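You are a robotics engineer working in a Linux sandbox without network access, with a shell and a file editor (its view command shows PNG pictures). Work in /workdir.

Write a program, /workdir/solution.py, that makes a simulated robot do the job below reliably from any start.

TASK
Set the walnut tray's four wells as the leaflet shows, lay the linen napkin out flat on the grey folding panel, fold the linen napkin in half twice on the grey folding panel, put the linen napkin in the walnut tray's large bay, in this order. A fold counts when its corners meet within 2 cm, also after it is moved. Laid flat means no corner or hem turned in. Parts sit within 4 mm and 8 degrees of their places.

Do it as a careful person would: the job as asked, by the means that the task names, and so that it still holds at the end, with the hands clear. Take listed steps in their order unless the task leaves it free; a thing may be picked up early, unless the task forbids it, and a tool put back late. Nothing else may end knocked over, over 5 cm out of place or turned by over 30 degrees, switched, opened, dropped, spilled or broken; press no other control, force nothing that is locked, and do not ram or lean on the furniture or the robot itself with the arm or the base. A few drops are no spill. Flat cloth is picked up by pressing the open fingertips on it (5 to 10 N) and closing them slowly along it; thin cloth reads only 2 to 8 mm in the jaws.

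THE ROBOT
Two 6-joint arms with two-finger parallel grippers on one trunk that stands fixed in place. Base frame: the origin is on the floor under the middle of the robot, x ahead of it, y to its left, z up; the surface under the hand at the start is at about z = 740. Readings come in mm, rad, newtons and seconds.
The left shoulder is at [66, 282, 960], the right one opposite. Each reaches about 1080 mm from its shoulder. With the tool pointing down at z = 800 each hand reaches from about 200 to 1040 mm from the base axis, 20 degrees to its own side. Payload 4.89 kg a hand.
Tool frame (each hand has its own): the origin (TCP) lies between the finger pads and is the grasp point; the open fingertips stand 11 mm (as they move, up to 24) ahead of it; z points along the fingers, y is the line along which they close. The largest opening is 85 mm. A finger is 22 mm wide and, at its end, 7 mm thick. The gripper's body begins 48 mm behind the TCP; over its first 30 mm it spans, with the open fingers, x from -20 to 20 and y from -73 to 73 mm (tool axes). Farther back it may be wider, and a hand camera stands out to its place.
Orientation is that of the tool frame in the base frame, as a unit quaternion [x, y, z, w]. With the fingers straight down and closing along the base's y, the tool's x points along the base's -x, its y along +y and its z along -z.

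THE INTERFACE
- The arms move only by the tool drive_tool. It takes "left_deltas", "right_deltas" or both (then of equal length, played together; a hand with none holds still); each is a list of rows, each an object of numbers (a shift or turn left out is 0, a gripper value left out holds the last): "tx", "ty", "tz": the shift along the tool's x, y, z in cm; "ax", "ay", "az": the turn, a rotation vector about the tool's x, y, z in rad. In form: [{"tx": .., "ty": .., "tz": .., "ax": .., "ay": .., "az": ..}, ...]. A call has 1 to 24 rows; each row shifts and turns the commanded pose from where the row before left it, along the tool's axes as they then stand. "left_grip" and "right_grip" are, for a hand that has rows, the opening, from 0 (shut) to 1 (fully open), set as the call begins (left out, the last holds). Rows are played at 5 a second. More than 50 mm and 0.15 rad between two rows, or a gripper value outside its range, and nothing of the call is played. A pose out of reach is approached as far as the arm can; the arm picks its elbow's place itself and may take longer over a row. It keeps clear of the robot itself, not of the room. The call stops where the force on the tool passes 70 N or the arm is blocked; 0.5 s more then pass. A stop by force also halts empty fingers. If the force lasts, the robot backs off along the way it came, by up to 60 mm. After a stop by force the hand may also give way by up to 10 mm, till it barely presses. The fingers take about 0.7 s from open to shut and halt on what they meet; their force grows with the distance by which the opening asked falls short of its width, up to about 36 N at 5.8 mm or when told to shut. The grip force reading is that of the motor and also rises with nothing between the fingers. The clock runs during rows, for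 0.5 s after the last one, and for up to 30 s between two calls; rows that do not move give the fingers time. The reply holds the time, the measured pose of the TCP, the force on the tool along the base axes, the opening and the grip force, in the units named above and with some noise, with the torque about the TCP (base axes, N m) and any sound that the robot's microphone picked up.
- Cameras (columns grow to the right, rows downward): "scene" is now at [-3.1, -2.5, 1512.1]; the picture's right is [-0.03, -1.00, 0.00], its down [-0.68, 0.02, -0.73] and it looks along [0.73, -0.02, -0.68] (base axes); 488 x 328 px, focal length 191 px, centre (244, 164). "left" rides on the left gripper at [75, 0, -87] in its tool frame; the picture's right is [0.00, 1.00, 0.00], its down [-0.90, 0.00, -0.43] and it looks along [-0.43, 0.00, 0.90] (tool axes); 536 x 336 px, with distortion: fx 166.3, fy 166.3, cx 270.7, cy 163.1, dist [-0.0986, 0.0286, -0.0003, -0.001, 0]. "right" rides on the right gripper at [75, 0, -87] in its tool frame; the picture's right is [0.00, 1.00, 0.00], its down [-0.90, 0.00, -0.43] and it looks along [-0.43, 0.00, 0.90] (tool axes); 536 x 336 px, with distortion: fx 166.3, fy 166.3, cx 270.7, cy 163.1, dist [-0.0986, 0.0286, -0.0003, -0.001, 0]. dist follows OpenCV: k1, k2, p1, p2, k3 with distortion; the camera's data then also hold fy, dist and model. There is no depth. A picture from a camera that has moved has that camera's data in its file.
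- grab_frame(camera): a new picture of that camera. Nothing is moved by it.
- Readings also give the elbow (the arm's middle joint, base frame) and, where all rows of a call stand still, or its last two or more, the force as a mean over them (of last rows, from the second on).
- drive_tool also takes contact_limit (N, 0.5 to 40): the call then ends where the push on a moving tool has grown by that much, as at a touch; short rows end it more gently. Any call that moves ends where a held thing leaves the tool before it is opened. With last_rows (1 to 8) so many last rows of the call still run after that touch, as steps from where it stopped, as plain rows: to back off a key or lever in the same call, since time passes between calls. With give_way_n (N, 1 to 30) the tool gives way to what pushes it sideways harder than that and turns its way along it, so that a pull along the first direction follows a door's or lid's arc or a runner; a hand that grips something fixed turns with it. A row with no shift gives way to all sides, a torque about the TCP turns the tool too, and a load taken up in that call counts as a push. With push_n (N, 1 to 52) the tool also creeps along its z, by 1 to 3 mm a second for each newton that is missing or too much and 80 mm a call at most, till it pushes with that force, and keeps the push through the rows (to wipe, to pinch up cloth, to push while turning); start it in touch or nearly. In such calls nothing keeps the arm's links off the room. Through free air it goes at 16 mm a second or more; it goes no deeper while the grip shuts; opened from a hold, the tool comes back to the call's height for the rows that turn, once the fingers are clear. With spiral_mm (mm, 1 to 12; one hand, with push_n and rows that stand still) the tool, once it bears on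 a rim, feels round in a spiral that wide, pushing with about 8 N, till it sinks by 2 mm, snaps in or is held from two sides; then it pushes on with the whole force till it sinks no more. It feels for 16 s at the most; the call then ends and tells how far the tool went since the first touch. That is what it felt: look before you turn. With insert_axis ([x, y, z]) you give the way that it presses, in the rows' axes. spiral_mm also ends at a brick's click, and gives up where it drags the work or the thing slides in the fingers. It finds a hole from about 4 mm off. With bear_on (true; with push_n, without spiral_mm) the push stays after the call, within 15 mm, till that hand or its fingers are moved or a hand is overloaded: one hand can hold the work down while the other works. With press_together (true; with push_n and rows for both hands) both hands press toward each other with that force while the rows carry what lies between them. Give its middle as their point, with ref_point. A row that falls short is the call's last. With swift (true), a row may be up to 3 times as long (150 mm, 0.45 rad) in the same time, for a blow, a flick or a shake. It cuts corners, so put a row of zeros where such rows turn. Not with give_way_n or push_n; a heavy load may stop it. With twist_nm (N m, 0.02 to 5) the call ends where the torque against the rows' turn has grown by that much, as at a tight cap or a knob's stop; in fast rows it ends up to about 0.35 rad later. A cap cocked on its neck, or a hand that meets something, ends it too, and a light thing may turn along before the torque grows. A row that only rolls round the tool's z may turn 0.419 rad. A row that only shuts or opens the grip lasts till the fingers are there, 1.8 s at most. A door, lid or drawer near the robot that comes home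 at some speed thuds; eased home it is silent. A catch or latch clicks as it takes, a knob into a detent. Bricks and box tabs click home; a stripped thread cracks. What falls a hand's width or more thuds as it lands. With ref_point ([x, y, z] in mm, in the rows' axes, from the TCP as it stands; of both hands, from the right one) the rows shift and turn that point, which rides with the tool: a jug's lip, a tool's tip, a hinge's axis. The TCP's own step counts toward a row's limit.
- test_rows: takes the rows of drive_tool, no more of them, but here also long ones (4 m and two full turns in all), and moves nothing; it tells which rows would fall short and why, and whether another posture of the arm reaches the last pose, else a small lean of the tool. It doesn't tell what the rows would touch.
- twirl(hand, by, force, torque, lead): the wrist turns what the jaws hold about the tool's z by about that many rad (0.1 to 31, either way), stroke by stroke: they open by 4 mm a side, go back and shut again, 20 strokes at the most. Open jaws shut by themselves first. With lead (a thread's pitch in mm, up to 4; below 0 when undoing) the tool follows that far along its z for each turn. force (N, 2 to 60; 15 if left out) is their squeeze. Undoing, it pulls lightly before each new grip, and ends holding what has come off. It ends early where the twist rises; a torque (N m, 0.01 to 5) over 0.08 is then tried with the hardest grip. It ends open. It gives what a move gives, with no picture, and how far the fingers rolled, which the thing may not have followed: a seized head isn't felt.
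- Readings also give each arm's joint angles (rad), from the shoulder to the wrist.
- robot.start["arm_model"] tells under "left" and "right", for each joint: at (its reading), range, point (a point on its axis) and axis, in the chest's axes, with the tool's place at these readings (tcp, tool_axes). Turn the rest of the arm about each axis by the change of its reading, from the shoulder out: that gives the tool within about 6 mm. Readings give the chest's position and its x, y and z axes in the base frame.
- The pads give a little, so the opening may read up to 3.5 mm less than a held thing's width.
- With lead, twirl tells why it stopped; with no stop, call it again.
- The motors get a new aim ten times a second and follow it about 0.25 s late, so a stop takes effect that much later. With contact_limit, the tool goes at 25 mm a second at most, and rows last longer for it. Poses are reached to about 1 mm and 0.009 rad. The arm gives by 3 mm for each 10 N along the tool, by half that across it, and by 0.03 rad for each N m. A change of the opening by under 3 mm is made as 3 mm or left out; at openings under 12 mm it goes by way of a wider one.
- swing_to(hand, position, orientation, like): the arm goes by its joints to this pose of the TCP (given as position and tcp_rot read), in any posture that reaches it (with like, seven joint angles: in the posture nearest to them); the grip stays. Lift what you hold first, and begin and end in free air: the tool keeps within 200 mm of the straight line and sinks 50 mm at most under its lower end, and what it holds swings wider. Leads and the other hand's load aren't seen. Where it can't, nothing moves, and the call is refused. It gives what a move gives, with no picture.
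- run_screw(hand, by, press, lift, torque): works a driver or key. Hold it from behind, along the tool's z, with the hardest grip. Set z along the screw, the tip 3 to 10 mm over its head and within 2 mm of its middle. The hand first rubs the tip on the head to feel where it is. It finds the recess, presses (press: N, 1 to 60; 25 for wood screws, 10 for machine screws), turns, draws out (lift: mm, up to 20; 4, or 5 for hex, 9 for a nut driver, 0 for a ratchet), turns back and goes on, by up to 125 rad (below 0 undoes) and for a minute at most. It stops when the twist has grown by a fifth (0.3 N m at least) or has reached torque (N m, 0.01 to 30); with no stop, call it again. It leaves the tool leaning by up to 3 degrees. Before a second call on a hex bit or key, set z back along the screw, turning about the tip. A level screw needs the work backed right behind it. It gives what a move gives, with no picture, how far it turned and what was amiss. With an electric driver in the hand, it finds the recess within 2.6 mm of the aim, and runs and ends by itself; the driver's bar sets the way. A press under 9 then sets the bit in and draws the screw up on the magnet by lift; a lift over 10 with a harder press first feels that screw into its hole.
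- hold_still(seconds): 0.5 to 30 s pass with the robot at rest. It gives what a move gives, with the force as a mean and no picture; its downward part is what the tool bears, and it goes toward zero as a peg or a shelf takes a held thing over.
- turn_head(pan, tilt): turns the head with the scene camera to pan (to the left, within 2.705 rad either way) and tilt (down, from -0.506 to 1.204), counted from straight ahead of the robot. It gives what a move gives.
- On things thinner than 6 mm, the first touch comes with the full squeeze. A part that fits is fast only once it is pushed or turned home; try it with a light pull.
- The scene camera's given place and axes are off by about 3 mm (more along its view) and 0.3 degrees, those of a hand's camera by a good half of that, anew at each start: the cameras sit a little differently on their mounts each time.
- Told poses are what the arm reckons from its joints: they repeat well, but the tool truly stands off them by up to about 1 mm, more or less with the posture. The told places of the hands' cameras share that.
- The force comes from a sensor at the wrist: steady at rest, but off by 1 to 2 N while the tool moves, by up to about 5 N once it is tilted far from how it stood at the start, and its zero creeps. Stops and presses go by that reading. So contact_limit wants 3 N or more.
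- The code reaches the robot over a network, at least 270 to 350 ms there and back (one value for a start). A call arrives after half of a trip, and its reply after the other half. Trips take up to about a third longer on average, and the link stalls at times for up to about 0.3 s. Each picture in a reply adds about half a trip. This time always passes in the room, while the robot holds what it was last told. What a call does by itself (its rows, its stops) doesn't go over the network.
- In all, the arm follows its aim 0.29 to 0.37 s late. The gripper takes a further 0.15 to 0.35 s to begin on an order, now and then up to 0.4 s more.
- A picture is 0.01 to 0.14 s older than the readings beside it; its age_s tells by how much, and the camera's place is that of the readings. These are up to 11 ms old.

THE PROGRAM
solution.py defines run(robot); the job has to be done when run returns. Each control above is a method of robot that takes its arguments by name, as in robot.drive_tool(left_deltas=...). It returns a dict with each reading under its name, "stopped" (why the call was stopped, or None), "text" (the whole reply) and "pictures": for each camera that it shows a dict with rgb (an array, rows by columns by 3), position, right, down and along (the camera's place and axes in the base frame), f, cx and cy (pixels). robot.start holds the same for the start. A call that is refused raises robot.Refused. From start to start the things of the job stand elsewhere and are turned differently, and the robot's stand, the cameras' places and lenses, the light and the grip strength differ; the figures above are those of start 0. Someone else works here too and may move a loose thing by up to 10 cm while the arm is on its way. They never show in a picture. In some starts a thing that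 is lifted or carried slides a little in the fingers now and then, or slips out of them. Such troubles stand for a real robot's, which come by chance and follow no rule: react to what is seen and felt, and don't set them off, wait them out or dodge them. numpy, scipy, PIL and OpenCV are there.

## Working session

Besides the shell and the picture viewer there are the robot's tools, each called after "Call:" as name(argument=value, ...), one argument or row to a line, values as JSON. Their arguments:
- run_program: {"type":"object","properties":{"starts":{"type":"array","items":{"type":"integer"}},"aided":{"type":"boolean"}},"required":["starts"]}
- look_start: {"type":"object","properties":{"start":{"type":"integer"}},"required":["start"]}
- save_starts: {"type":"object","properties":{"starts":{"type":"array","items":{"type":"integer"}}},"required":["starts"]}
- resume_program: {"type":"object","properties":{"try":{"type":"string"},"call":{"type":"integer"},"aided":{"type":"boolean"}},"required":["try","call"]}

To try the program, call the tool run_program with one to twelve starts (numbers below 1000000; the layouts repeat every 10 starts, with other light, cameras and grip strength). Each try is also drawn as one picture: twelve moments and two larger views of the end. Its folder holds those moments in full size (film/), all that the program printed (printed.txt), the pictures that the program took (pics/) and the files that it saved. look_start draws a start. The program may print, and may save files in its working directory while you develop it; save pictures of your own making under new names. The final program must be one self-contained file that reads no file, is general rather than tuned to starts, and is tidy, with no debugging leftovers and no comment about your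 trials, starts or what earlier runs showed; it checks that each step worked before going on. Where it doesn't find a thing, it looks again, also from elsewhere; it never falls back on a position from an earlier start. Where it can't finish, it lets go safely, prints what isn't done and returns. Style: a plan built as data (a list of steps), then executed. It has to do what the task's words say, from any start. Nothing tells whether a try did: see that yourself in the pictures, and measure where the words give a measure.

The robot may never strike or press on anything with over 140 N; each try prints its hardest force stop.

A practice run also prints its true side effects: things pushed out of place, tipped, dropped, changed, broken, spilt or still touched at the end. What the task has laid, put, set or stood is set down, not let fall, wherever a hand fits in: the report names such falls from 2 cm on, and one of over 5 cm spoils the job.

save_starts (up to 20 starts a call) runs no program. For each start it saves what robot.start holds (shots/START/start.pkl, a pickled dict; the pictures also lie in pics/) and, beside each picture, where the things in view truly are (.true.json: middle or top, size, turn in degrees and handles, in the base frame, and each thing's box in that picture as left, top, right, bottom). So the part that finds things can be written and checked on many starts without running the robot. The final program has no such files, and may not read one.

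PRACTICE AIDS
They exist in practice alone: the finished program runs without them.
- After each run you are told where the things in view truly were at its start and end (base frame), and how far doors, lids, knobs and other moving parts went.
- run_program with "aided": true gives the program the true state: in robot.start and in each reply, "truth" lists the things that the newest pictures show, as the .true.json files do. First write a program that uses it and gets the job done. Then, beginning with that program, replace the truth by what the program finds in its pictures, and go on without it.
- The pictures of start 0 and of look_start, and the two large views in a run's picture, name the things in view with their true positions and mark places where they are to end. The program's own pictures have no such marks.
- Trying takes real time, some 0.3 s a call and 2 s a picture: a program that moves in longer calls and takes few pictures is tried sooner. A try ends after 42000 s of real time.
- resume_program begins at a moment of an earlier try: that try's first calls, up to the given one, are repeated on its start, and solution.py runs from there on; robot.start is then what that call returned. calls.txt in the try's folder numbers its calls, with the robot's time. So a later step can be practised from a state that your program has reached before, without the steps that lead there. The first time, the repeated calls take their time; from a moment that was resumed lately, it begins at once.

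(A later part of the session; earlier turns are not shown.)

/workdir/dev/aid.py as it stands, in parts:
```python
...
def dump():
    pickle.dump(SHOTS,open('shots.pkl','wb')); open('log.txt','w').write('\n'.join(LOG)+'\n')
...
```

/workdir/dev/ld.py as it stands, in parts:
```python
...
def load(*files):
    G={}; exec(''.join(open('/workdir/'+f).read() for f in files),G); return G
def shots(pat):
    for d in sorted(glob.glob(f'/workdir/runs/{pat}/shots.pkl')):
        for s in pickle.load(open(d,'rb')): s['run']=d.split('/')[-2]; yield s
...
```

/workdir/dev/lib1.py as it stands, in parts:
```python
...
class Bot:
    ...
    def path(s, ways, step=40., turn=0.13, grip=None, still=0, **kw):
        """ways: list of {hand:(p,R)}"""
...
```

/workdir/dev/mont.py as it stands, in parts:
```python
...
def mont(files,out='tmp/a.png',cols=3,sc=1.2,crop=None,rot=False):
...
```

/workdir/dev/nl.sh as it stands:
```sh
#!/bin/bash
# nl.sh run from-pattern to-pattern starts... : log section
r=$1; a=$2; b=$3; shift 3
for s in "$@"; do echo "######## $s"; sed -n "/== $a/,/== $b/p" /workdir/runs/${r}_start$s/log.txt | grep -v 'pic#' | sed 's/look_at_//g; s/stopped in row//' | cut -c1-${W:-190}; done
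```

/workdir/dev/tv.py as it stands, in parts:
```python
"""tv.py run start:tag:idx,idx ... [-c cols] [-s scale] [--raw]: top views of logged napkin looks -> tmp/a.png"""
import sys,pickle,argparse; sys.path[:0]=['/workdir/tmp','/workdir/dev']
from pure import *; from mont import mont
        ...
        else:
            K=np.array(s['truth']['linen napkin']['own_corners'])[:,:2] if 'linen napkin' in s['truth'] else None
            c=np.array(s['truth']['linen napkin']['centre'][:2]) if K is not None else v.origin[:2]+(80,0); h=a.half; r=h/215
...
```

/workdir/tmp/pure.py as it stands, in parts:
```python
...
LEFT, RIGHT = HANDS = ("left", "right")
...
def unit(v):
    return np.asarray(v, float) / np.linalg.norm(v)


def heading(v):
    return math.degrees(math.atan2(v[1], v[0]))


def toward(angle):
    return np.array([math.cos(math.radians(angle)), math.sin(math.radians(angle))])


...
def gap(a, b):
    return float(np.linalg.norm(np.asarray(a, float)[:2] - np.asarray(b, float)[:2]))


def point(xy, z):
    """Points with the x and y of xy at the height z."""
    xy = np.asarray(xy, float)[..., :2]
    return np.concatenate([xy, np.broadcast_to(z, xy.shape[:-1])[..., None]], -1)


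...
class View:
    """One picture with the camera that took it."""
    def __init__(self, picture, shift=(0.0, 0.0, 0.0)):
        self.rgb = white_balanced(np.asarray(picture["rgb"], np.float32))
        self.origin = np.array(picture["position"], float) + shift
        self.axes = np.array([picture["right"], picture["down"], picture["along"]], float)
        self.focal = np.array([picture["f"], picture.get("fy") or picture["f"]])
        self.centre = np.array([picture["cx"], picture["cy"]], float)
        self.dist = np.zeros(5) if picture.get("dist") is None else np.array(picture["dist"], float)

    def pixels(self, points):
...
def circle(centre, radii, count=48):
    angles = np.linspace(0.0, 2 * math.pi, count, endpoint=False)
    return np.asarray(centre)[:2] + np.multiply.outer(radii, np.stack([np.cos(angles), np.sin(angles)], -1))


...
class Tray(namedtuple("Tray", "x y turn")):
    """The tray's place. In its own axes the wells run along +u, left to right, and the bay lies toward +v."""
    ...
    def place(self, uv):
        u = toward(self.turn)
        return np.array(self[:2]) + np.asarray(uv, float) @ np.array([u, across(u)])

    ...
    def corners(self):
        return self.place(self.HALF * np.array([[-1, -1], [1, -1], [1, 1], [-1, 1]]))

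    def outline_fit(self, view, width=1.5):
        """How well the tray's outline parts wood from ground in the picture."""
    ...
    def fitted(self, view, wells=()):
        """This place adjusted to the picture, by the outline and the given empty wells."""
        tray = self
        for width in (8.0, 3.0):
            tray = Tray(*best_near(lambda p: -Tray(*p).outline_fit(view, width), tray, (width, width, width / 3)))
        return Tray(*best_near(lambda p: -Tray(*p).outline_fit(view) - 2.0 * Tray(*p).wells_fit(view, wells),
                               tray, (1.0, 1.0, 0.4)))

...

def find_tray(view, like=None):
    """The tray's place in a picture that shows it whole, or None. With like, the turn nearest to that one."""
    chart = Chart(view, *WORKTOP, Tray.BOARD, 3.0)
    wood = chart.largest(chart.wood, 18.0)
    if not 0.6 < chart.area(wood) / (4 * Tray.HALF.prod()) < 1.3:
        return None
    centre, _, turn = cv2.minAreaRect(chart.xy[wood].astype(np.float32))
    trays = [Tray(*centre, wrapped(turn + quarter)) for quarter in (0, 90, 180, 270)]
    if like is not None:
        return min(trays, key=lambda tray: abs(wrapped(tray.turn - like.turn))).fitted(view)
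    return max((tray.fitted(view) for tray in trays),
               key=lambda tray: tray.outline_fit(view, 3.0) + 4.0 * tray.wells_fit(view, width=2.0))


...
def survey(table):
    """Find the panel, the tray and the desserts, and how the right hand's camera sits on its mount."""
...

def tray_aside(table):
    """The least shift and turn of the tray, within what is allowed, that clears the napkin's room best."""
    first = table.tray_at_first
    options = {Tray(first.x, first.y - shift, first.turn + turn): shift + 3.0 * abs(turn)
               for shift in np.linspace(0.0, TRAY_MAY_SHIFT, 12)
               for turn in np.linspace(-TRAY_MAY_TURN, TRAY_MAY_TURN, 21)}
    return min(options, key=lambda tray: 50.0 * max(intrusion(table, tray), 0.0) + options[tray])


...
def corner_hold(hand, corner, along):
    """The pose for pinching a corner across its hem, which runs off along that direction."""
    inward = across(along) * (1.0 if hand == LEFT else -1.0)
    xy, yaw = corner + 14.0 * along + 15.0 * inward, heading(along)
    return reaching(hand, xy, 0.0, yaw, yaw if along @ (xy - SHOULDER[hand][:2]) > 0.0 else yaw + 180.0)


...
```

View /workdir/tmp/a.png

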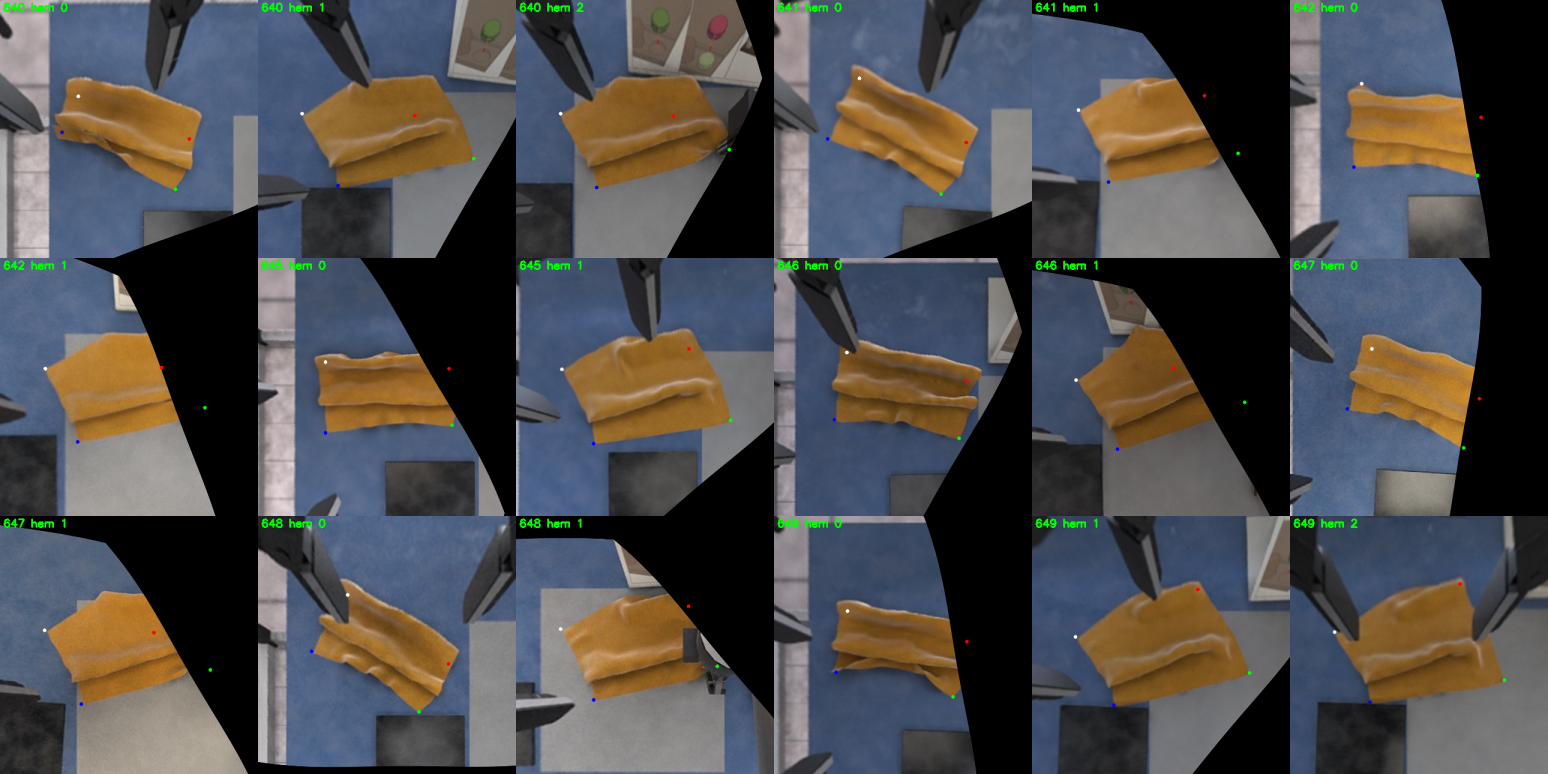

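```bash
cd /workdir && cat dev/mont.py; cat > dev/t20.py <<'E'
import sys,pickle; sys.path[:0]=['/workdir/tmp','/workdir/dev']
from pure import *; from mont import mont
ims=[]
for n in range(10):
    S=pickle.load(open(f'/workdir/runs/010_start2{n}/survey.pkl','rb'))
    S={s['tag']:s for s in S} if isinstance(S,list) else S
    if n==0: print({k:np.round(s['pic']['position']) for k,s in S.items()}); 
    X,Y=np.meshgrid(np.arange(1250,560,-2.),np.arange(620,-620,-2.),indexing='ij'); out=None
    for tag in('s0',):
        p=S[tag]['pic']; v=View(p); uv=v.pixels(np.stack([X,Y,X*0+741],-1)).astype(np.float32)
        out=np.ascontiguousarray(cv2.remap(np.asarray(p['rgb']),uv[...,0],uv[...,1],cv2.INTER_CUBIC)[...,::-1])
    for x in range(600,1250,100): cv2.line(out,(0,int((1250-x)/2)),(8,int((1250-x)/2)),(0,255,0)); cv2.putText(out,str(x),(10,int((1250-x)/2)+4),0,.4,(0,255,0))
    for y in range(-600,601,100): cv2.line(out,(int((620-y)/2),0),(int((620-y)/2),8),(0,255,0)); cv2.putText(out,str(y),(int((620-y)/2)-12,20),0,.35,(0,255,0))
    cv2.putText(out,f'L{n}',(560,330),0,.7,(0,255,0),2); ims.append(out)
    T=S['s0']['truth']; T=T.get('things') if isinstance(T,dict) and 'things' in T else T
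    T=list(T.values()) if isinstance(T,dict) else T
    if n==0: print([t['name'] for t in T])
    for t in T:
        if 'leaf' in t['name'] or 'slate' in t['name'] or 'card' in t['name']: print(n,{k:v for k,v in t.items() if k in('name','centre','top','size','yaw')})
        if 'napkin' in t['name']: print(n,np.round(t['own_corners']).astype(int).tolist())
mont(ims,'/workdir/tmp/a.png',3,.85)
E
python3 dev/t20.py
```

```text
import sys,cv2,numpy as np,os
def mont(files,out='tmp/a.png',cols=3,sc=1.2,crop=None,rot=False):
    ims=[]
    for f in files:
        im=cv2.imread(f) if isinstance(f,str) else f
        if crop: im=im[crop[1]:crop[3],crop[0]:crop[2]]
        if rot: im=im[::-1,::-1]
        im=cv2.resize(im,None,fx=sc,fy=sc,interpolation=cv2.INTER_CUBIC if sc>=1 else cv2.INTER_AREA)
        if isinstance(f,str): cv2.putText(im,os.path.basename(f)[:-4],(5,18),0,.6,(0,255,0),2)
        ims.append(im)
    H=max(i.shape[0] for i in ims);W=max(i.shape[1] for i in ims)
    ims=[cv2.copyMakeBorder(i,0,H-i.shape[0],0,W-i.shape[1],0) for i in ims]
    while len(ims)%cols: ims.append(ims[0]*0)
    cv2.imwrite(out,np.vstack([np.hstack(ims[i:i+cols]) for i in range(0,len(ims),cols)]))
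if __name__=='__main__':
    import argparse
    a=argparse.ArgumentParser();a.add_argument('files',nargs='+');a.add_argument('-o',default='tmp/a.png');a.add_argument('-c',type=int,default=3);a.add_argument('-s',type=float,default=1.2);a.add_argument('--crop',type=int,nargs=4);a.add_argument('--rot',action='store_true')
    a=a.parse_args();mont(a.files,a.o,a.c,a.s,a.crop,a.rot)
{'s0': array([  -4.,   -9., 1511.]), 'L0': array([ 724.,  281., 1136.]), 'R0': array([ 744., -400., 1138.]), 's1': array([  -4.,   -9., 1511.]), 'L1': array([896., 373., 936.]), 'R1': array([ 788., -270.,  957.]), 'L2': array([915., 500., 883.]), 'R2': array([ 768., -431., 1007.]), 'L3': array([ 666.,  230., 1009.]), 'R3': array([ 856., -425.,  894.]), 'L4': array([ 663.,  196., 1007.]), 'R4': array([ 884., -497.,  908.])}
['walnut tray', 'espresso tumbler', 'mousse glass', 'fluted cake', 'pistachio macaron', 'raspberry macaron', 'linen napkin', 'grey folding panel', "walnut tray's large bay", 'slate platter']
0 [[986, 214, 741], [872, 244, 742], [1000, 499, 777], [1082, 463, 741]]
0 {'name': 'slate platter', 'centre': [730.0, 215.0, 742.0], 'size': [200.0, 190.0, 5.0], 'yaw': -90.0}
1 [[961, 67, 741], [845, 124, 742], [969, 378, 741], [1105, 307, 741]]
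1 {'name': 'slate platter', 'centre': [718.0, 116.0, 742.0], 'size': [200.0, 190.0, 5.0], 'yaw': -94.0}
2 [[986, 64, 741], [855, 73, 743], [875, 351, 741], [1062, 333, 741]]
2 {'name': 'slate platter', 'centre': [717.0, 128.0, 742.0], 'size': [200.0, 190.0, 5.0], 'yaw': -89.0}
3 [[973, 112, 741], [855, 163, 742], [1002, 404, 778], [1095, 357, 741]]
3 {'name': 'slate platter', 'centre': [715.0, 230.0, 742.0], 'size': [200.0, 190.0, 5.0], 'yaw': -90.0}
4 [[999, 182, 741], [868, 201, 742], [905, 474, 741], [1053, 450, 741]]
4 {'name': 'slate platter', 'centre': [716.0, 220.0, 742.0], 'size': [200.0, 190.0, 5.0], 'yaw': -95.0}
5 [[1019, 77, 741], [892, 69, 742], [875, 354, 741], [1034, 354, 741]]
5 {'name': 'slate platter', 'centre': [717.0, 121.0, 742.0], 'size': [200.0, 190.0, 5.0], 'yaw': -89.0}
6 [[1025, 38, 741], [896, 54, 742], [937, 335, 741], [1088, 306, 742]]
6 {'name': 'slate platter', 'centre': [723.0, 110.0, 742.0], 'size': [200.0, 190.0, 5.0], 'yaw': -89.0}
7 [[973, 1, 741], [862, 36, 742], [950, 297, 741], [1085, 242, 741]]
7 {'name': 'slate platter', 'centre': [716.0, 140.0, 742.0], 'size': [200.0, 190.0, 5.0], 'yaw': -94.0}
8 [[939, 210, 741], [831, 276, 741], [968, 517, 741], [1094, 436, 741]]
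8 {'name': 'slate platter', 'centre': [730.0, 272.0, 742.0], 'size': [200.0, 190.0, 5.0], 'yaw': -90.0}
9 [[1024, 215, 741], [899, 247, 741], [954, 509, 768], [1092, 484, 741]]
9 {'name': 'slate platter', 'centre': [728.0, 264.0, 742.0], 'size': [200.0, 190.0, 5.0], 'yaw': -92.0}
```

View /workdir/tmp/a.png

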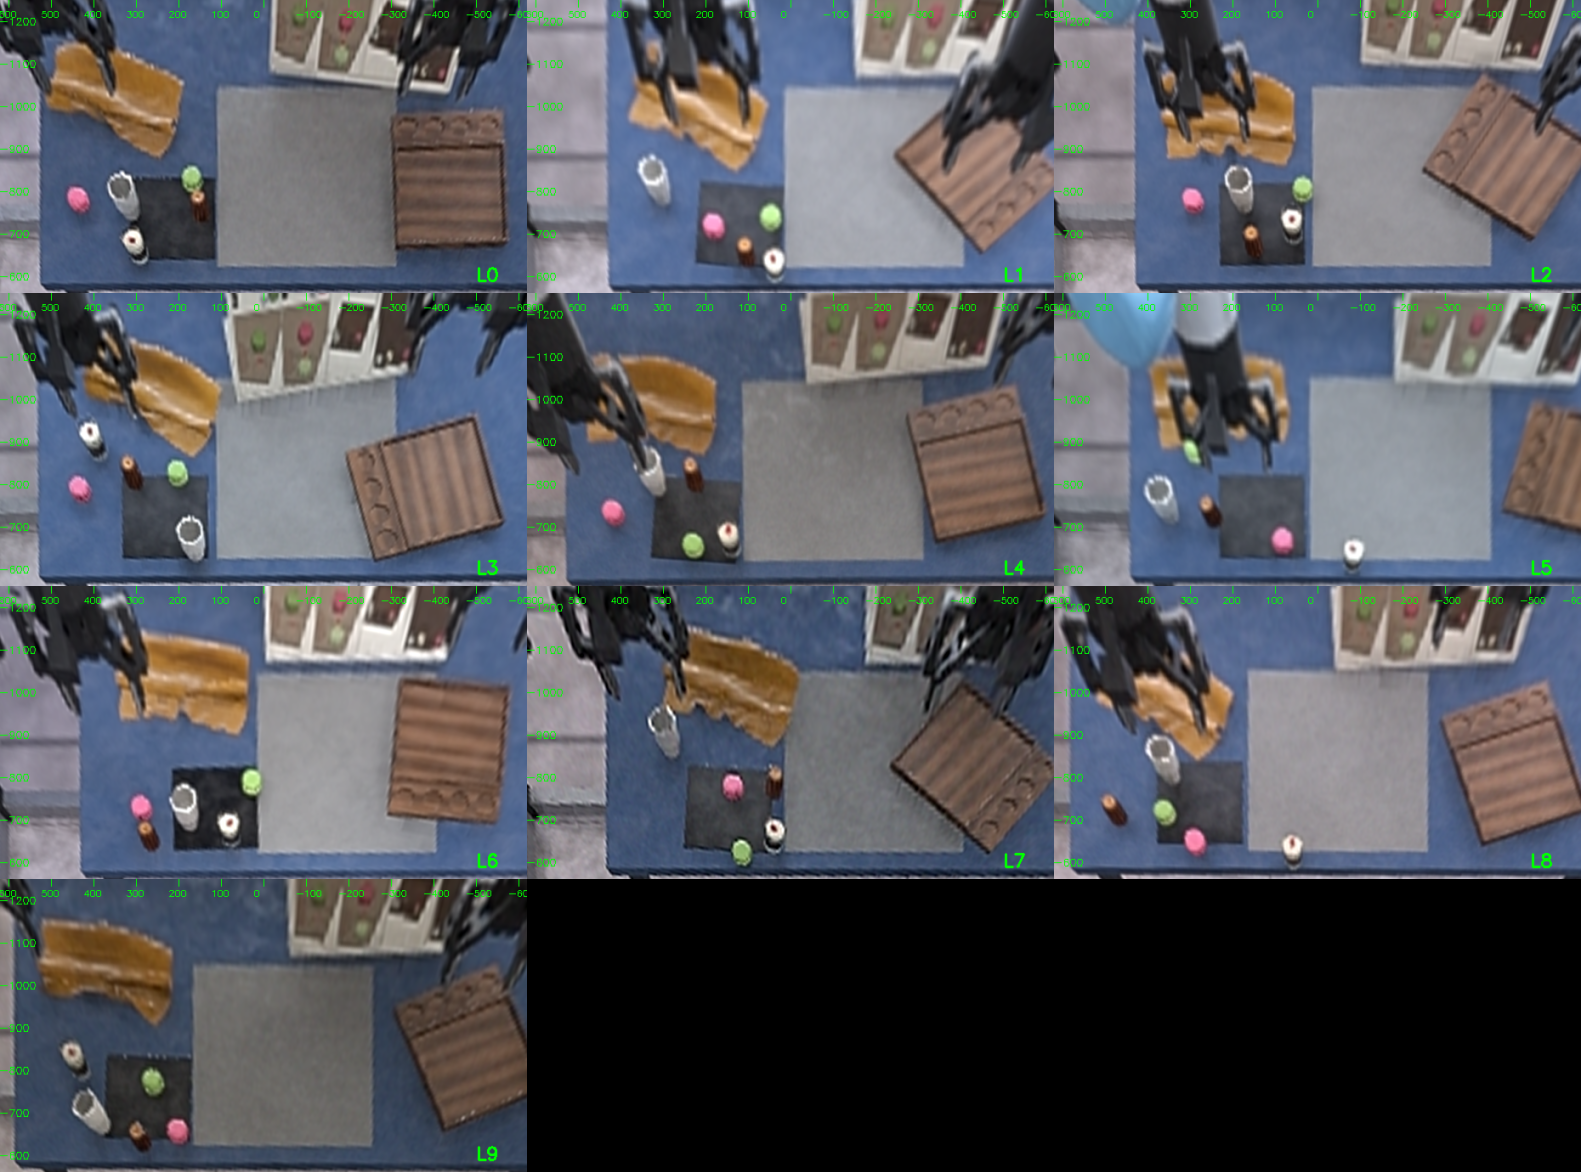

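```bash
cd /workdir && for s in 641 648; do W=175 dev/nl.sh 036 "lay the" "fold the" $s | grep -v '==' | head -19; done; python3 dev/tv.py 036 640:panel:0 641:panel:0 642:panel:0 643:panel:0 645:panel:0 646:panel:0 647:panel:0 648:panel:0 649:panel:0 641:panel:1 -c 5 -s 0.72 --half 290
```

```text
######## 641
433 near_hem take_right_corner hem [[848,123],[968,369]]
433       T[[961,67,741],[845,124,742],[969,378,741],[1105,307,741]] open 0.48 top 43 d[129,283,153,280,311,318]
454 pinch -> True (85.2 0.1 4.5 4.0)
464 near_hem take_left_corner hem [[932,-219],[899,19]]
464       T[[1000,-228,741],[871,-303,746],[805,-12,741],[967,56,741]] open 0.62 top 28 d[149,298,176,286,291,372]
484 pinch -> True (2.5 3.0 2.0 21.9)
516 panel lay_out tips [[860,-150],[697,-288],[631,38],[687,66]] cor [[864,-150],[680,-288],[630,52],[698,68]] sides [214,333,63,277] blunt [4,17,14,12] skew -57.9
516       T[[861,-150,750],[646,-284,741],[619,-42,741],[672,46,746]] open 0.48 top 41 d[253,244,103,272,265,331]
516 lies_flat -> False (85.2 85.2)
525 near_hem take_right_corner hem [[658,-245],[639,41]]
525       T[[861,-150,750],[646,-284,741],[619,-42,741],[672,46,746]] open 0.48 top 41 d[253,244,103,272,265,331]
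542 pinch -> True (85.2 0.2 7.5 18.6)
547 near_hem take_left_corner hem [[664,-269],[623,-14]]
547       T[[858,-205,751],[652,-338,741],[610,-92,741],[660,20,746]] open 0.50 top 33 d[245,250,123,300,273,358]
561 pinch -> True (2.0 22.2 7.2 17.3)
593 panel lay_out tips [[844,-198],[647,-339],[619,-15],[672,49]] cor [[849,-196],[631,-348],[619,3],[663,57]] sides [242,325,83,301] blunt [6,18,19,12] skew -98.8
593       T[[846,-197,751],[660,-317,756],[812,-103,741],[674,49,746]] open 0.51 top 26 d[221,263,205,300,100,366]
593 lies_flat -> False (85.2 85.2)
######## 648
396 near_hem take_right_corner hem [[834,276],[966,511]]
396       T[[939,210,741],[831,276,741],[968,517,741],[1094,436,741]] open 0.48 top 44 d[127,277,150,274,308,308]
413 pinch -> True (85.2 0.1 1.6 37.3)
424 near_hem take_left_corner hem [[901,-159],[871,71]]
424       T[[994,-178,741],[859,-243,760],[784,36,741],[943,109,741]] open 0.62 top 34 d[151,290,175,291,300,362]
444 pinch -> False (30.4 0.1 1.6 38.0)
450 near_hem take_left_corner hem [[824,-155],[783,28]]
450       T[[993,-181,741],[859,-243,760],[781,30,741],[946,106,741]] open 0.62 top 34 d[149,285,182,291,299,360]
464 pinch -> True (2.0 38.2 1.6 38.0)
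496 panel lay_out tips [[917,-251],[646,-240],[628,66],[922,53]] cor [[920,-247],[635,-245],[613,67],[920,62]] sides [271,307,294,304] blunt [5,12,15,10] skew 26.5
496       T[[918,-249,752],[630,-229,751],[625,67,741],[928,56,741]] open 0.94 top 25 d[289,296,303,305,431,412]
496 lies_flat -> False (85.2 85.2)
504 near_hem take_right_corner hem [[647,-232],[628,66]]
504       T[[918,-249,752],[630,-229,751],[625,67,741],[928,56,741]] open 0.94 top 25 d[289,296,303,305,431,412]
525 pinch -> False (85.2 0.0 30.4 0.0)
534 near_hem take_right_corner hem [[636,-221],[626,64]]
534       T[[916,-250,752],[636,-226,741],[624,67,741],[928,56,741]] open 0.94 top 13 d[281,293,304,306,431,406]
550 pinch -> True (85.2 0.1 2.4 38.1)
```

View /workdir/tmp/a.png

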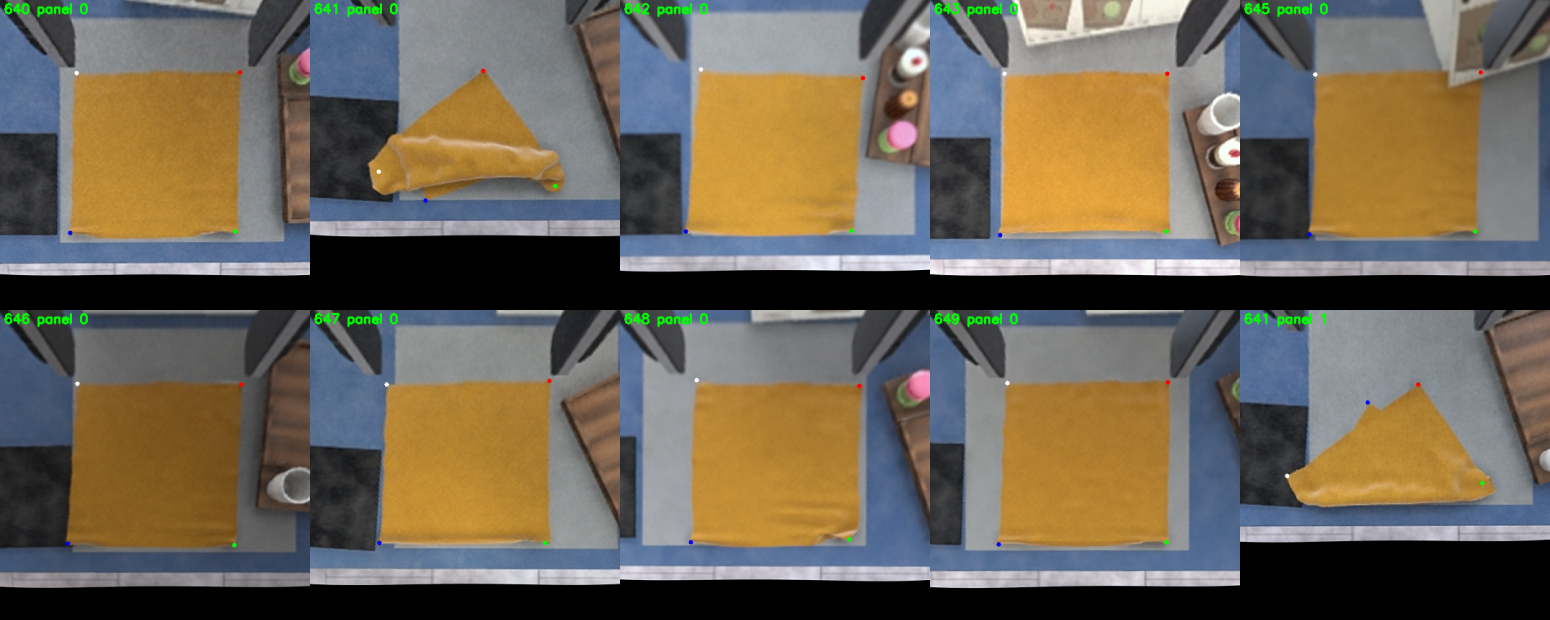

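```bash
cd /workdir && cat > dev/t21.py <<'E'
import sys; sys.path[:0]=['/workdir/tmp','/workdir/dev']
from pure import *
for n,(A,B) in enumerate([((872,244),(1000,499)),((845,124),(969,378)),((855,73),(875,351)),((855,163),(1002,404)),((868,201),(905,474)),((892,69),(875,354)),((896,54),(937,335)),((862,36),(950,297)),((831,276),(968,517)),((899,247),(954,509))]):
    A=np.array(A,float); al=unit(np.array(B)-A); r=[]
    for h in (RIGHT,):
        try: p=corner_hold(h,A,al); r.append(round(np.degrees(np.arccos(-p.axes[2,2]))))
        except Trouble: r.append(None)
    print(n,A,round(heading(al)),r)
for x in(800,850,880):
  print(x,[ (y,round(np.degrees(np.arccos(-corner_hold(RIGHT,np.array([x,y],float),toward(95)).axes[2,2])))) for y in(-100,-50,0,50,80)])
E
python3 dev/t21.py; python3 dev/tv.py 036 640:hem:0 641:hem:0 642:hem:0 643:hem:0 645:hem:0 646:hem:0 647:hem:0 648:hem:0 649:hem:0 640:hem:1 643:hem:1 645:hem:2 -c 4 -s 0.9 --half 200;  W=175 dev/nl.sh 036 "lay the" "fold the" 645 | head -12;  W=175 dev/nl.sh 036 "lay the" "fold the" 649 647 | grep -v "==\|flat"
```

```text
0 [872. 244.] 63 [None]
1 [845. 124.] 64 [19]
2 [855.  73.] 86 [21]
3 [855. 163.] 59 [26]
4 [868. 201.] 82 [None]
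5 [892.  69.] 93 [None]
6 [896.  54.] 82 [31]
7 [862.  36.] 71 [12]
8 [831. 276.] 60 [47]
9 [899. 247.] 78 [None]
800 [(-100, 0), (-50, 0), (0, 0), (50, 0), (80, 5)]
850 [(-100, 0), (-50, 0), (0, 6), (50, 19), (80, 27)]
880 [(-100, 0), (-50, 11), (0, 24), (50, 39), (80, 54)]
######## 645
460 == lay the napkin out flat on the panel
468 near_hem take_right_corner hem [[892,69],[878,349]]
468       T[[1019,77,741],[892,69,742],[875,354,741],[1034,354,741]] open 0.49 top 41 d[127,286,159,277,312,318]
489 near_hem take_right_corner hem [[881,-51],[832,249]]
489       T[[1042,39,741],[882,-54,741],[829,254,741],[997,325,741]] open 0.68 top 29 d[185,313,182,290,303,396]
505 pinch -> True (85.2 0.1 2.0 24.3)
512 near_hem take_left_corner hem [[863,-237],[785,-28]]
512       T[[1127,-151,750],[893,-314,749],[784,-22,741],[929,77,741]] open 0.73 top 30 d[285,312,176,302,367,393]
526 pinch -> True (2.0 25.1 2.0 24.7)
559 panel lay_out tips [[919,-301],[638,-295],[638,19],[929,1]] cor [[937,-300],[632,-293],[626,13],[933,4]] sides [281,314,292,302] blunt [18,7,14,5] skew 11.2
559       T[[936,-303,745],[638,-293,742],[632,18,741],[931,7,741]] open 0.96 top 15 d[298,311,299,310,442,419]
######## 649
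397 near_hem take_right_corner hem [[900,247],[964,508]]
397       T[[1024,215,741],[899,247,741],[954,509,768],[1092,484,741]] open 0.43 top 43 d[129,269,143,277,303,306]
420 near_hem take_right_corner hem [[894,-62],[824,230]]
420       T[[1084,49,741],[896,-67,742],[823,238,741],[977,324,741]] open 0.71 top 30 d[221,314,176,295,322,399]
436 near_hem take_right_corner hem [[870,-53],[822,238]]
436       T[[1089,41,741],[873,-59,742],[823,243,741],[981,323,741]] open 0.71 top 29 d[238,306,177,302,334,397]
452 pinch -> True (85.2 0.1 2.0 38.6)
458 near_hem take_left_corner hem [[906,-226],[767,30]]
458       T[[1081,-55,741],[882,-238,749],[765,41,741],[908,144,741]] open 0.70 top 32 d[270,303,176,264,330,383]
471 pinch -> True (2.0 39.0 2.0 38.9)
501 panel lay_out tips [[933,-220],[636,-220],[635,97],[930,79]] cor [[936,-224],[632,-218],[628,96],[931,83]] sides [297,317,295,299] blunt [5,4,8,4] skew 15.5
501       T[[935,-221,743],[635,-218,743],[631,96,742],[933,80,741]] open 0.96 top 16 d[300,314,302,301,439,421]
520 panel lay_out tips [[932,-220],[632,-212],[626,92],[929,79]] cor [[937,-224],[636,-220],[623,94],[930,84]] sides [300,304,303,299] blunt [6,9,4,5] skew 21.2
520       T[[936,-222,743],[627,-206,741],[623,93,741],[933,80,741]] open 0.95 top 12 d[309,299,310,302,444,419]
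541 panel lay_out tips [[932,-220],[630,-219],[631,89],[935,84]] cor [[933,-221],[628,-223],[629,88],[938,89]] sides [302,308,304,304] blunt [2,4,2,6] skew 1.2
541       T[[935,-221,744],[624,-215,741],[628,90,741],[939,85,741]] open 0.97 top 13 d[311,305,311,306,437,435]
######## 647
400 near_hem take_right_corner hem [[867,45],[950,290]]
400       T[[973,1,741],[862,36,742],[950,297,741],[1085,242,741]] open 0.48 top 43 d[116,275,146,266,297,304]
415 pinch -> True (85.1 0.1 2.1 23.7)
425 near_hem take_left_corner hem [[875,-239],[805,-11]]
425       T[[963,-168,741],[880,-295,749],[803,-5,741],[969,77,741]] open 0.63 top 25 d[152,300,185,245,228,383]
440 pinch -> True (2.1 23.5 2.1 24.0)
473 panel lay_out tips [[931,-281],[633,-283],[632,36],[923,17]] cor [[933,-280],[632,-280],[627,33],[925,21]] sides [298,319,291,298] blunt [3,3,6,4] skew 18.3
473       T[[933,-282,743],[630,-275,741],[629,36,741],[927,22,741]] open 0.96 top 14 d[303,311,298,304,440,420]
492 panel lay_out tips [[930,-282],[624,-275],[623,33],[922,17]] cor [[933,-280],[630,-280],[623,33],[925,21]] sides [306,308,299,299] blunt [3,8,0,4] skew 22.4
492       T[[933,-282,743],[621,-273,741],[620,36,741],[927,22,741]] open 0.97 top 8 d[312,309,307,304,446,425]
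515 panel lay_out tips [[927,-282],[622,-277],[629,30],[932,22]] cor [[927,-280],[625,-282],[629,26],[934,27]] sides [305,307,303,304] blunt [3,5,3,6] skew 1.0
515       T[[930,-284,742],[620,-277,741],[626,33,741],[937,27,741]] open 0.97 top 8 d[310,310,311,311,439,439]
```

View /workdir/tmp/a.png

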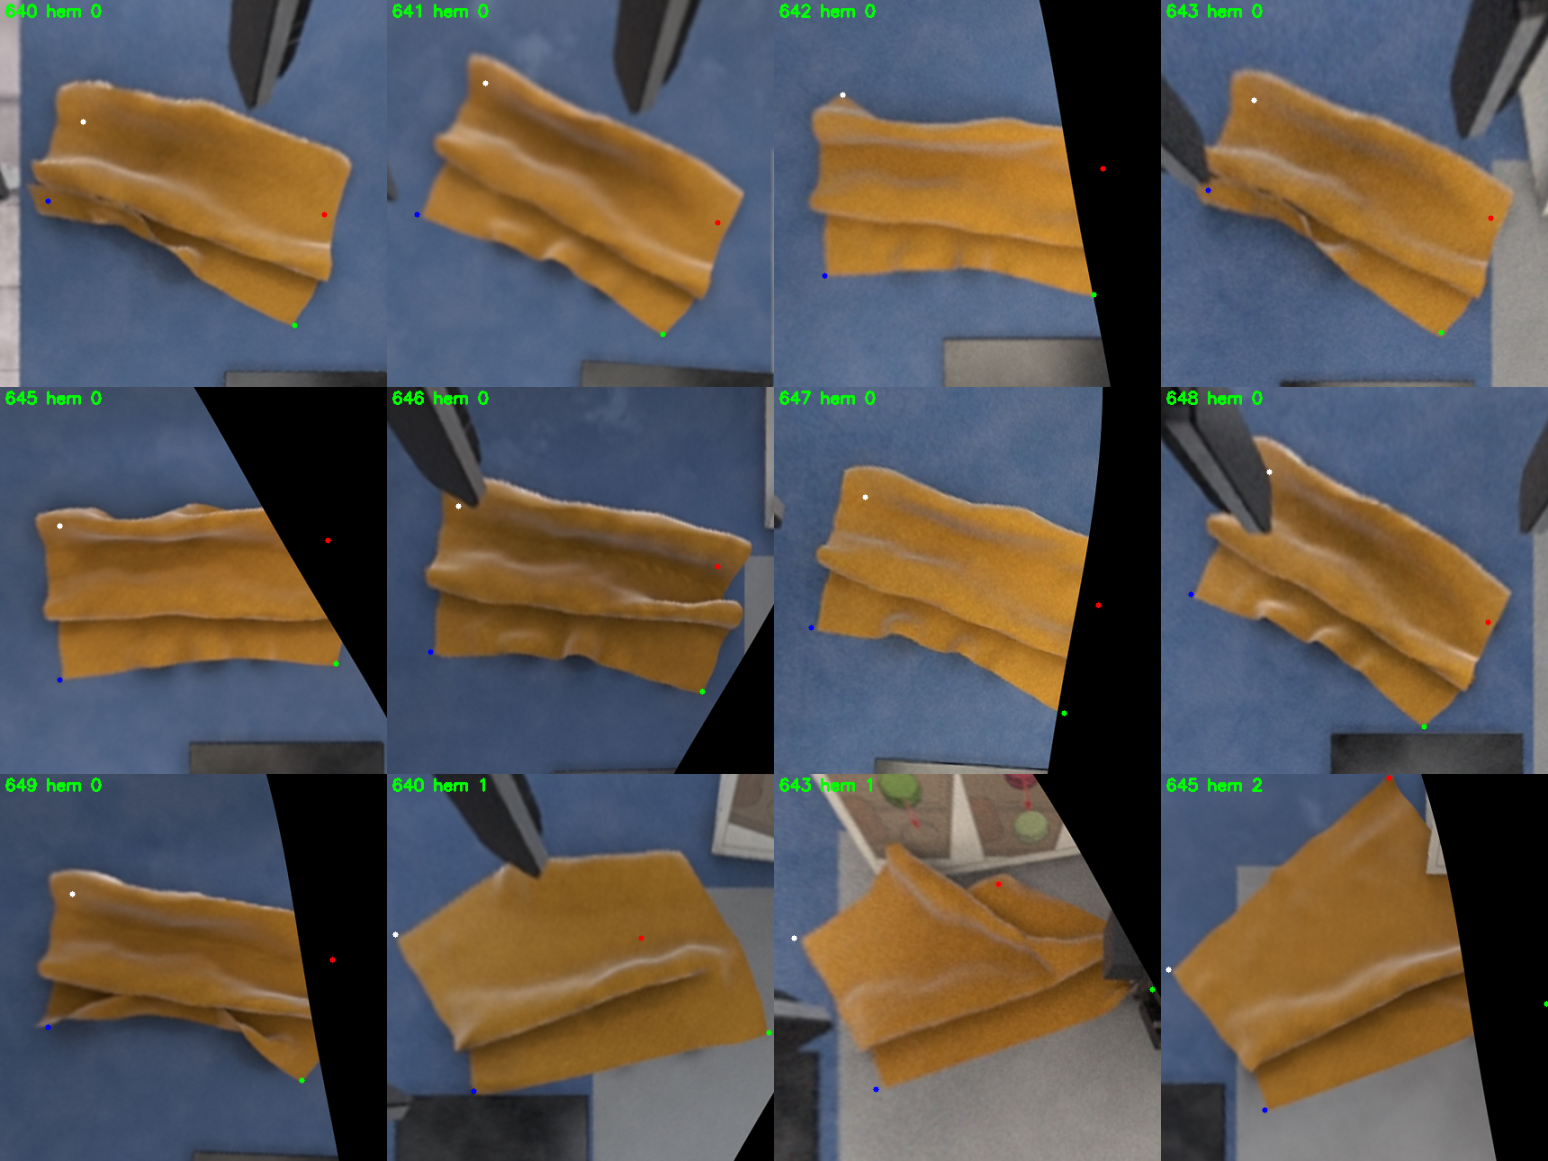

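```bash
cd /workdir && grep -B3 -A8 'tray_stands False' runs/0{19,20,21}*/log.txt runs/036_start64[0-35-9]/log.txt | grep -E 'tray_stands False|find_tray|^--' | cut -c1-120; for s in 0 1 2 3 5 6 7 8 9; do echo "## 64$s: $(sed -n '1,/== lay the/p' runs/036_start64$s/log.txt | grep -E 'find_tray|tray_aside' | sed 's/ -> / /; s/find_tray/F/; s/tray_aside/AS/' | tr '\n' ' ')"; sed -n '1,/== lay the/p' runs/036_start64$s/log.txt | grep -E 'pick_up|set_down|offset|carry False|== ' | sed -E 's/^[0-9]+ //; s/pick_up (l|r)[a-z]+ [a-z]+ -> None.*/P\1-none/; s/pick_up (l|r).*/P\1/; s/set_down -> /s/; s/offset_from_well [a-z]+ -> /o/; s/carry False.*/DROP/; s/== (....).*/|\1/' | tr '\n' ' '; echo; done; python3 - <<'E'
import pickle
S=pickle.load(open('/workdir/runs/036_start640/shots.pkl','rb')); print(S[-1]['truth']['linen napkin']); print(S[-1]['truth']['fluted cake'])
E
```

```text
runs/019_start55/log.txt:182 tray_stands False 20.0 0.19
runs/019_start55/log.txt-186 find_tray -> (791.5 -670.7 163.1)
--
runs/019_start59/log.txt:229 tray_stands False 11.0 0.14
runs/019_start59/log.txt-248 find_tray -> (842.6 -485.7 112.8)
runs/019_start59/log.txt-252 find_tray -> (840.9 -482.3 113.3)
runs/019_start59/log.txt-256 find_tray -> (842.6 -485.0 112.8)
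--
runs/036_start649/log.txt:134 tray_stands False 9.9 0.08
runs/036_start649/log.txt-153 find_tray -> (842.3 -483.8 112.7)
## 640: 8 F (811.3 -430.1 92.0) 18 AS (814.8 -429.1 91.8) 
|look |make |espr    pic#6 left pick_up Pl s0.5    pic#8 right pick_up Pr s-0.1    pic#10 right offset_from_well o1.9 |mous    pic#12 left pick_up Pl s-1.4    pic#14 right pick_up Pr s0.0    pic#16 right offset_from_well o0.9 |flut    pic#18 left pick_up Pl s0.5    pic#20 right pick_up Pr s0.7    pic#22 right offset_from_well o0.2 |pist    pic#24 left pick_up Pl s0.2    pic#26 right pick_up Pr s0.3    pic#28 right offset_from_well o0.9 |rasp    pic#30 left pick_up Pl s1.0    pic#32 right pick_up Pr s0.1    pic#34 right offset_from_well o0.7 |lay  
## 641: 8 F (844.8 -443.7 -47.8) 17 AS (845.2 -486.1 -72.5) 40 F (844.5 -486.9 -71.3) 
|look |make |espr    pic#9 left pick_up Pl s0.1    pic#11 right pick_up Pr s0.1    pic#13 right offset_from_well o0.4 |mous    pic#15 right pick_up Pr s-2.1    pic#17 right pick_up Pr s0.2    pic#19 right offset_from_well o1.1 |flut    pic#21 right pick_up Pr s0.1    pic#23 right offset_from_well o1.0 |pist    pic#25 right pick_up Pr s0.8    pic#27 right offset_from_well o3.1    pic#29 right pick_up Pr s2.1    pic#31 right pick_up Pr s0.3    pic#33 right offset_from_well o1.4 |rasp    pic#35 right pick_up Pr-none    pic#38 right pick_up Pr s0.6    pic#40 right offset_from_well o1.4 |lay  
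## 642: 9 F (863.2 -444.0 147.2) 18 AS (864.6 -487.6 172.0) 42 F (867.5 -486.4 171.0) 
|look |make |espr    pic#9 left pick_up Pl s0.2    pic#11 right pick_up Pr s0.2    pic#13 right offset_from_well o0.9 |mous    pic#15 right pick_up Pr s-0.1    pic#17 right offset_from_well o0.9 |flut    pic#19 right pick_up Pr s0.7    pic#21 right offset_from_well o0.9 |pist    pic#23 right pick_up Pr s0.7    pic#25 right offset_from_well o1.9 |rasp    pic#27 left pick_up Pl s0.1    pic#29 right pick_up Pr s0.9    pic#31 right offset_from_well o0.2 |lay  
## 643: 8 F (769.8 -374.6 -164.9) 18 AS (771.4 -416.5 -165.0) 40 F (771.9 -412.0 -165.0) 
|look |make |espr    pic#9 right pick_up Pr s-7.1    pic#11 right offset_from_well o0.8 |mous    pic#13 left pick_up Pl s0.7    pic#15 right pick_up Pr s0.0    pic#17 right offset_from_well o1.1 |flut    pic#19 left pick_up Pl s0.9    pic#21 right pick_up Pr s0.2    pic#23 right offset_from_well o0.3 |pist    pic#25 left pick_up Pl s0.2    pic#27 right pick_up Pr s0.3    pic#29 right offset_from_well o1.3 |rasp    pic#31 left pick_up Pl s0.3    pic#33 right pick_up Pr s1.0    pic#35 right offset_from_well o0.5 |lay  
## 645: 9 F (807.3 -615.2 164.3) 18 AS (811.0 -617.1 164.1) 
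|look |make |espr    pic#6 left pick_up Pl s0.4    pic#8 right pick_up Pr s-0.2    pic#10 right offset_from_well o2.0 |mous    pic#12 right pick_up Pr s-0.2    pic#14 right offset_from_well o0.8 |flut    pic#16 left pick_up Pl s0.4    pic#18 right pick_up Pr s1.6    pic#20 right offset_from_well o3.9    pic#22 right pick_up Pr s0.3    pic#24 right pick_up Pr s0.8    pic#26 right offset_from_well o4.4    pic#28 right pick_up Pr s0.2    pic#30 right pick_up Pr s0.2    pic#32 right offset_from_well o0.5 |pist    pic#34 left pick_up Pl s1.1    pic#36 right pick_up Pr s0.6    pic#38 right offset_from_well o1.3 |rasp    pic#40 right pick_up Pr s0.5    pic#42 right offset_from_well o1.3 |lay  
## 646: 8 F (847.0 -436.4 -95.1) 17 AS (847.6 -474.0 -95.0) 36 F (845.6 -473.9 -95.2) 
|look |make |espr    pic#9 right pick_up Pr s0.0    pic#11 right offset_from_well o0.7 |mous    pic#13 right pick_up Pr s-0.1    pic#15 right offset_from_well o0.9 |flut    pic#17 left pick_up Pl s0.4    pic#19 right pick_up Pr s-0.1    pic#21 right offset_from_well o0.9 |pist    pic#23 right pick_up Pr s1.2    pic#25 right offset_from_well o0.9 |rasp    pic#27 left pick_up Pl s0.3    pic#29 right pick_up Pr s0.2    pic#31 right offset_from_well o0.7 |lay  
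## 647: 8 F (808.6 -435.2 -40.8) 18 AS (810.1 -479.6 -65.6) 41 F (809.3 -482.1 -64.5) 
|look |make |espr    pic#9 left pick_up Pl s23.2    pic#11 right pick_up Pr s0.4    pic#13 right offset_from_well o0.9 |mous    pic#15 right pick_up Pr s2.0    pic#17 right pick_up Pr s0.2    pic#19 right offset_from_well o0.5 |flut    pic#22 right pick_up Pr s1.7    pic#24 right pick_up Pr s0.2    pic#26 right offset_from_well o0.8 |pist    pic#28 right pick_up Pr s0.4    pic#30 right offset_from_well o1.5 |rasp    pic#32 left pick_up Pl s0.2    pic#34 right pick_up Pr s0.2    pic#36 right offset_from_well o1.1 |lay  
## 648: 11 F (813.5 -455.9 108.4) 20 AS (815.5 -457.6 108.2) 
|look |make |espr    pic#6 left pick_up Pl s-0.1    pic#10 right pick_up Pr s0.0    pic#12 right offset_from_well o1.4 |mous    pic#14 right pick_up Pr s-0.1    pic#16 right offset_from_well o1.1 |flut    pic#18 left pick_up Pl s0.6    pic#20 right pick_up Pr s0.4    pic#22 right offset_from_well o1.0 |pist    pic#24 left pick_up Pl s0.2    pic#26 right pick_up Pr s0.1    pic#28 right offset_from_well o1.6 |rasp    pic#30 left pick_up Pl s0.9    pic#32 right pick_up Pr s0.6    pic#34 right offset_from_well o2.0 |lay  
## 649: 9 F (843.9 -483.9 112.7) 19 AS (842.1 -483.6 112.5) 153 F (842.3 -483.8 112.7) 
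|look |make |espr    pic#6 left pick_up Pl s1.4    pic#8 right pick_up Pr s0.3    pic#10 right offset_from_well o1.0 |mous    pic#12 left pick_up Pl s0.0    pic#14 right pick_up Pr s0.7    pic#19 right pick_up Pr s0.6    pic#21 right offset_from_well o1.3 |flut    pic#23 left pick_up Pl s0.9    pic#25 right pick_up Pr s0.1    pic#27 right offset_from_well o0.5 |pist    pic#29 left pick_up Pl s0.9    pic#31 right pick_up Pr s1.0    pic#33 right offset_from_well o0.8 |rasp    pic#35 right pick_up Pr s0.6    pic#37 right offset_from_well o0.8 |lay  
{'name': 'linen napkin', 'centre': [760.0, -435.0, 750.0], 'corners': [[838.0, -354.0, 755.0], [683.0, -361.0, 753.0], [688.0, -514.0, 749.0], [844.0, -510.0, 748.0]], 'top_z': 764.0, 'own_corners': [[688.0, -514.0, 749.0], [691.0, -514.0, 757.0], [688.0, -506.0, 752.0], [693.0, -517.0, 748.0]], 'lies_open': 0.26}
{'name': 'fluted cake', 'centre': [931.0, -393.0, 767.0], 'size': [42.0, 42.0, 41.0], 'yaw': -49.0, 'tilt': 0, 'foot_top_z': [747.0, 788.0]}
```

```bash
cd /workdir && cat > dev/t22.py <<'E'
import sys,pickle,glob; sys.path[:0]=['/workdir/tmp','/workdir/dev']
from pure import *; from mont import mont
V=[]
for f in sorted(glob.glob('/workdir/runs/0[123][0196]_start*/shots.pkl')):
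    if f.split('/')[3][:3] not in('019','020','021','036'): continue
    for s in pickle.load(open(f,'rb')):
        if s['tag'] in('to_well','make_room','offset_from_well') or s['tag']=='put_in_bay' and s['pose'][0][2]>1000:
            if 'walnut tray' in s['truth']: s['run']=f.split('/')[3]; t=s['truth']['walnut tray']; s['truth']=(*t['centre'][:2],t['yaw']); V.append(s)
pickle.dump(V,open('/workdir/tmp/stands.pkl','wb')); print(len(V),{t:sum(s['tag']==t for s in V) for t in set(s['tag'] for s in V)})
ims=[]
for s in V:
    v=View(s['pic'],s['pose'][1]@s['err']); T=Tray(*s['truth']); t=T.fitted(v); m=max(gap(a,b) for a,b in zip(t.place(Tray.WELLS),T.place(Tray.WELLS))); f=t.outline_fit(v,3.)
    if m>5 or f<.2:
        print(s['run'],s['tag'],round(m,1),round(f,2),round(T.outline_fit(v,8.),2)); im=np.ascontiguousarray(s['pic']['rgb'][...,::-1]); c=T.corners()
        for a,b in zip(c,np.roll(c,1,0)):
            for p in v.pixels(point(np.linspace(a,b,30),755.)): cv2.circle(im,tuple(int(x) for x in np.clip(p,-1e4,1e4)),1,(0,255,0),-1)
        ims.append(im[::-1,::-1])
mont(ims[:9],'/workdir/tmp/a.png',3,.8)
E
python3 dev/t22.py
```

```text
191 {'to_well': 89, 'put_in_bay': 6, 'make_room': 9, 'offset_from_well': 87}
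019_start55 to_well 13.9 0.22 0.4
019_start58 to_well 5.9 0.33 0.41
036_start649 to_well 10.6 0.08 0.42
```

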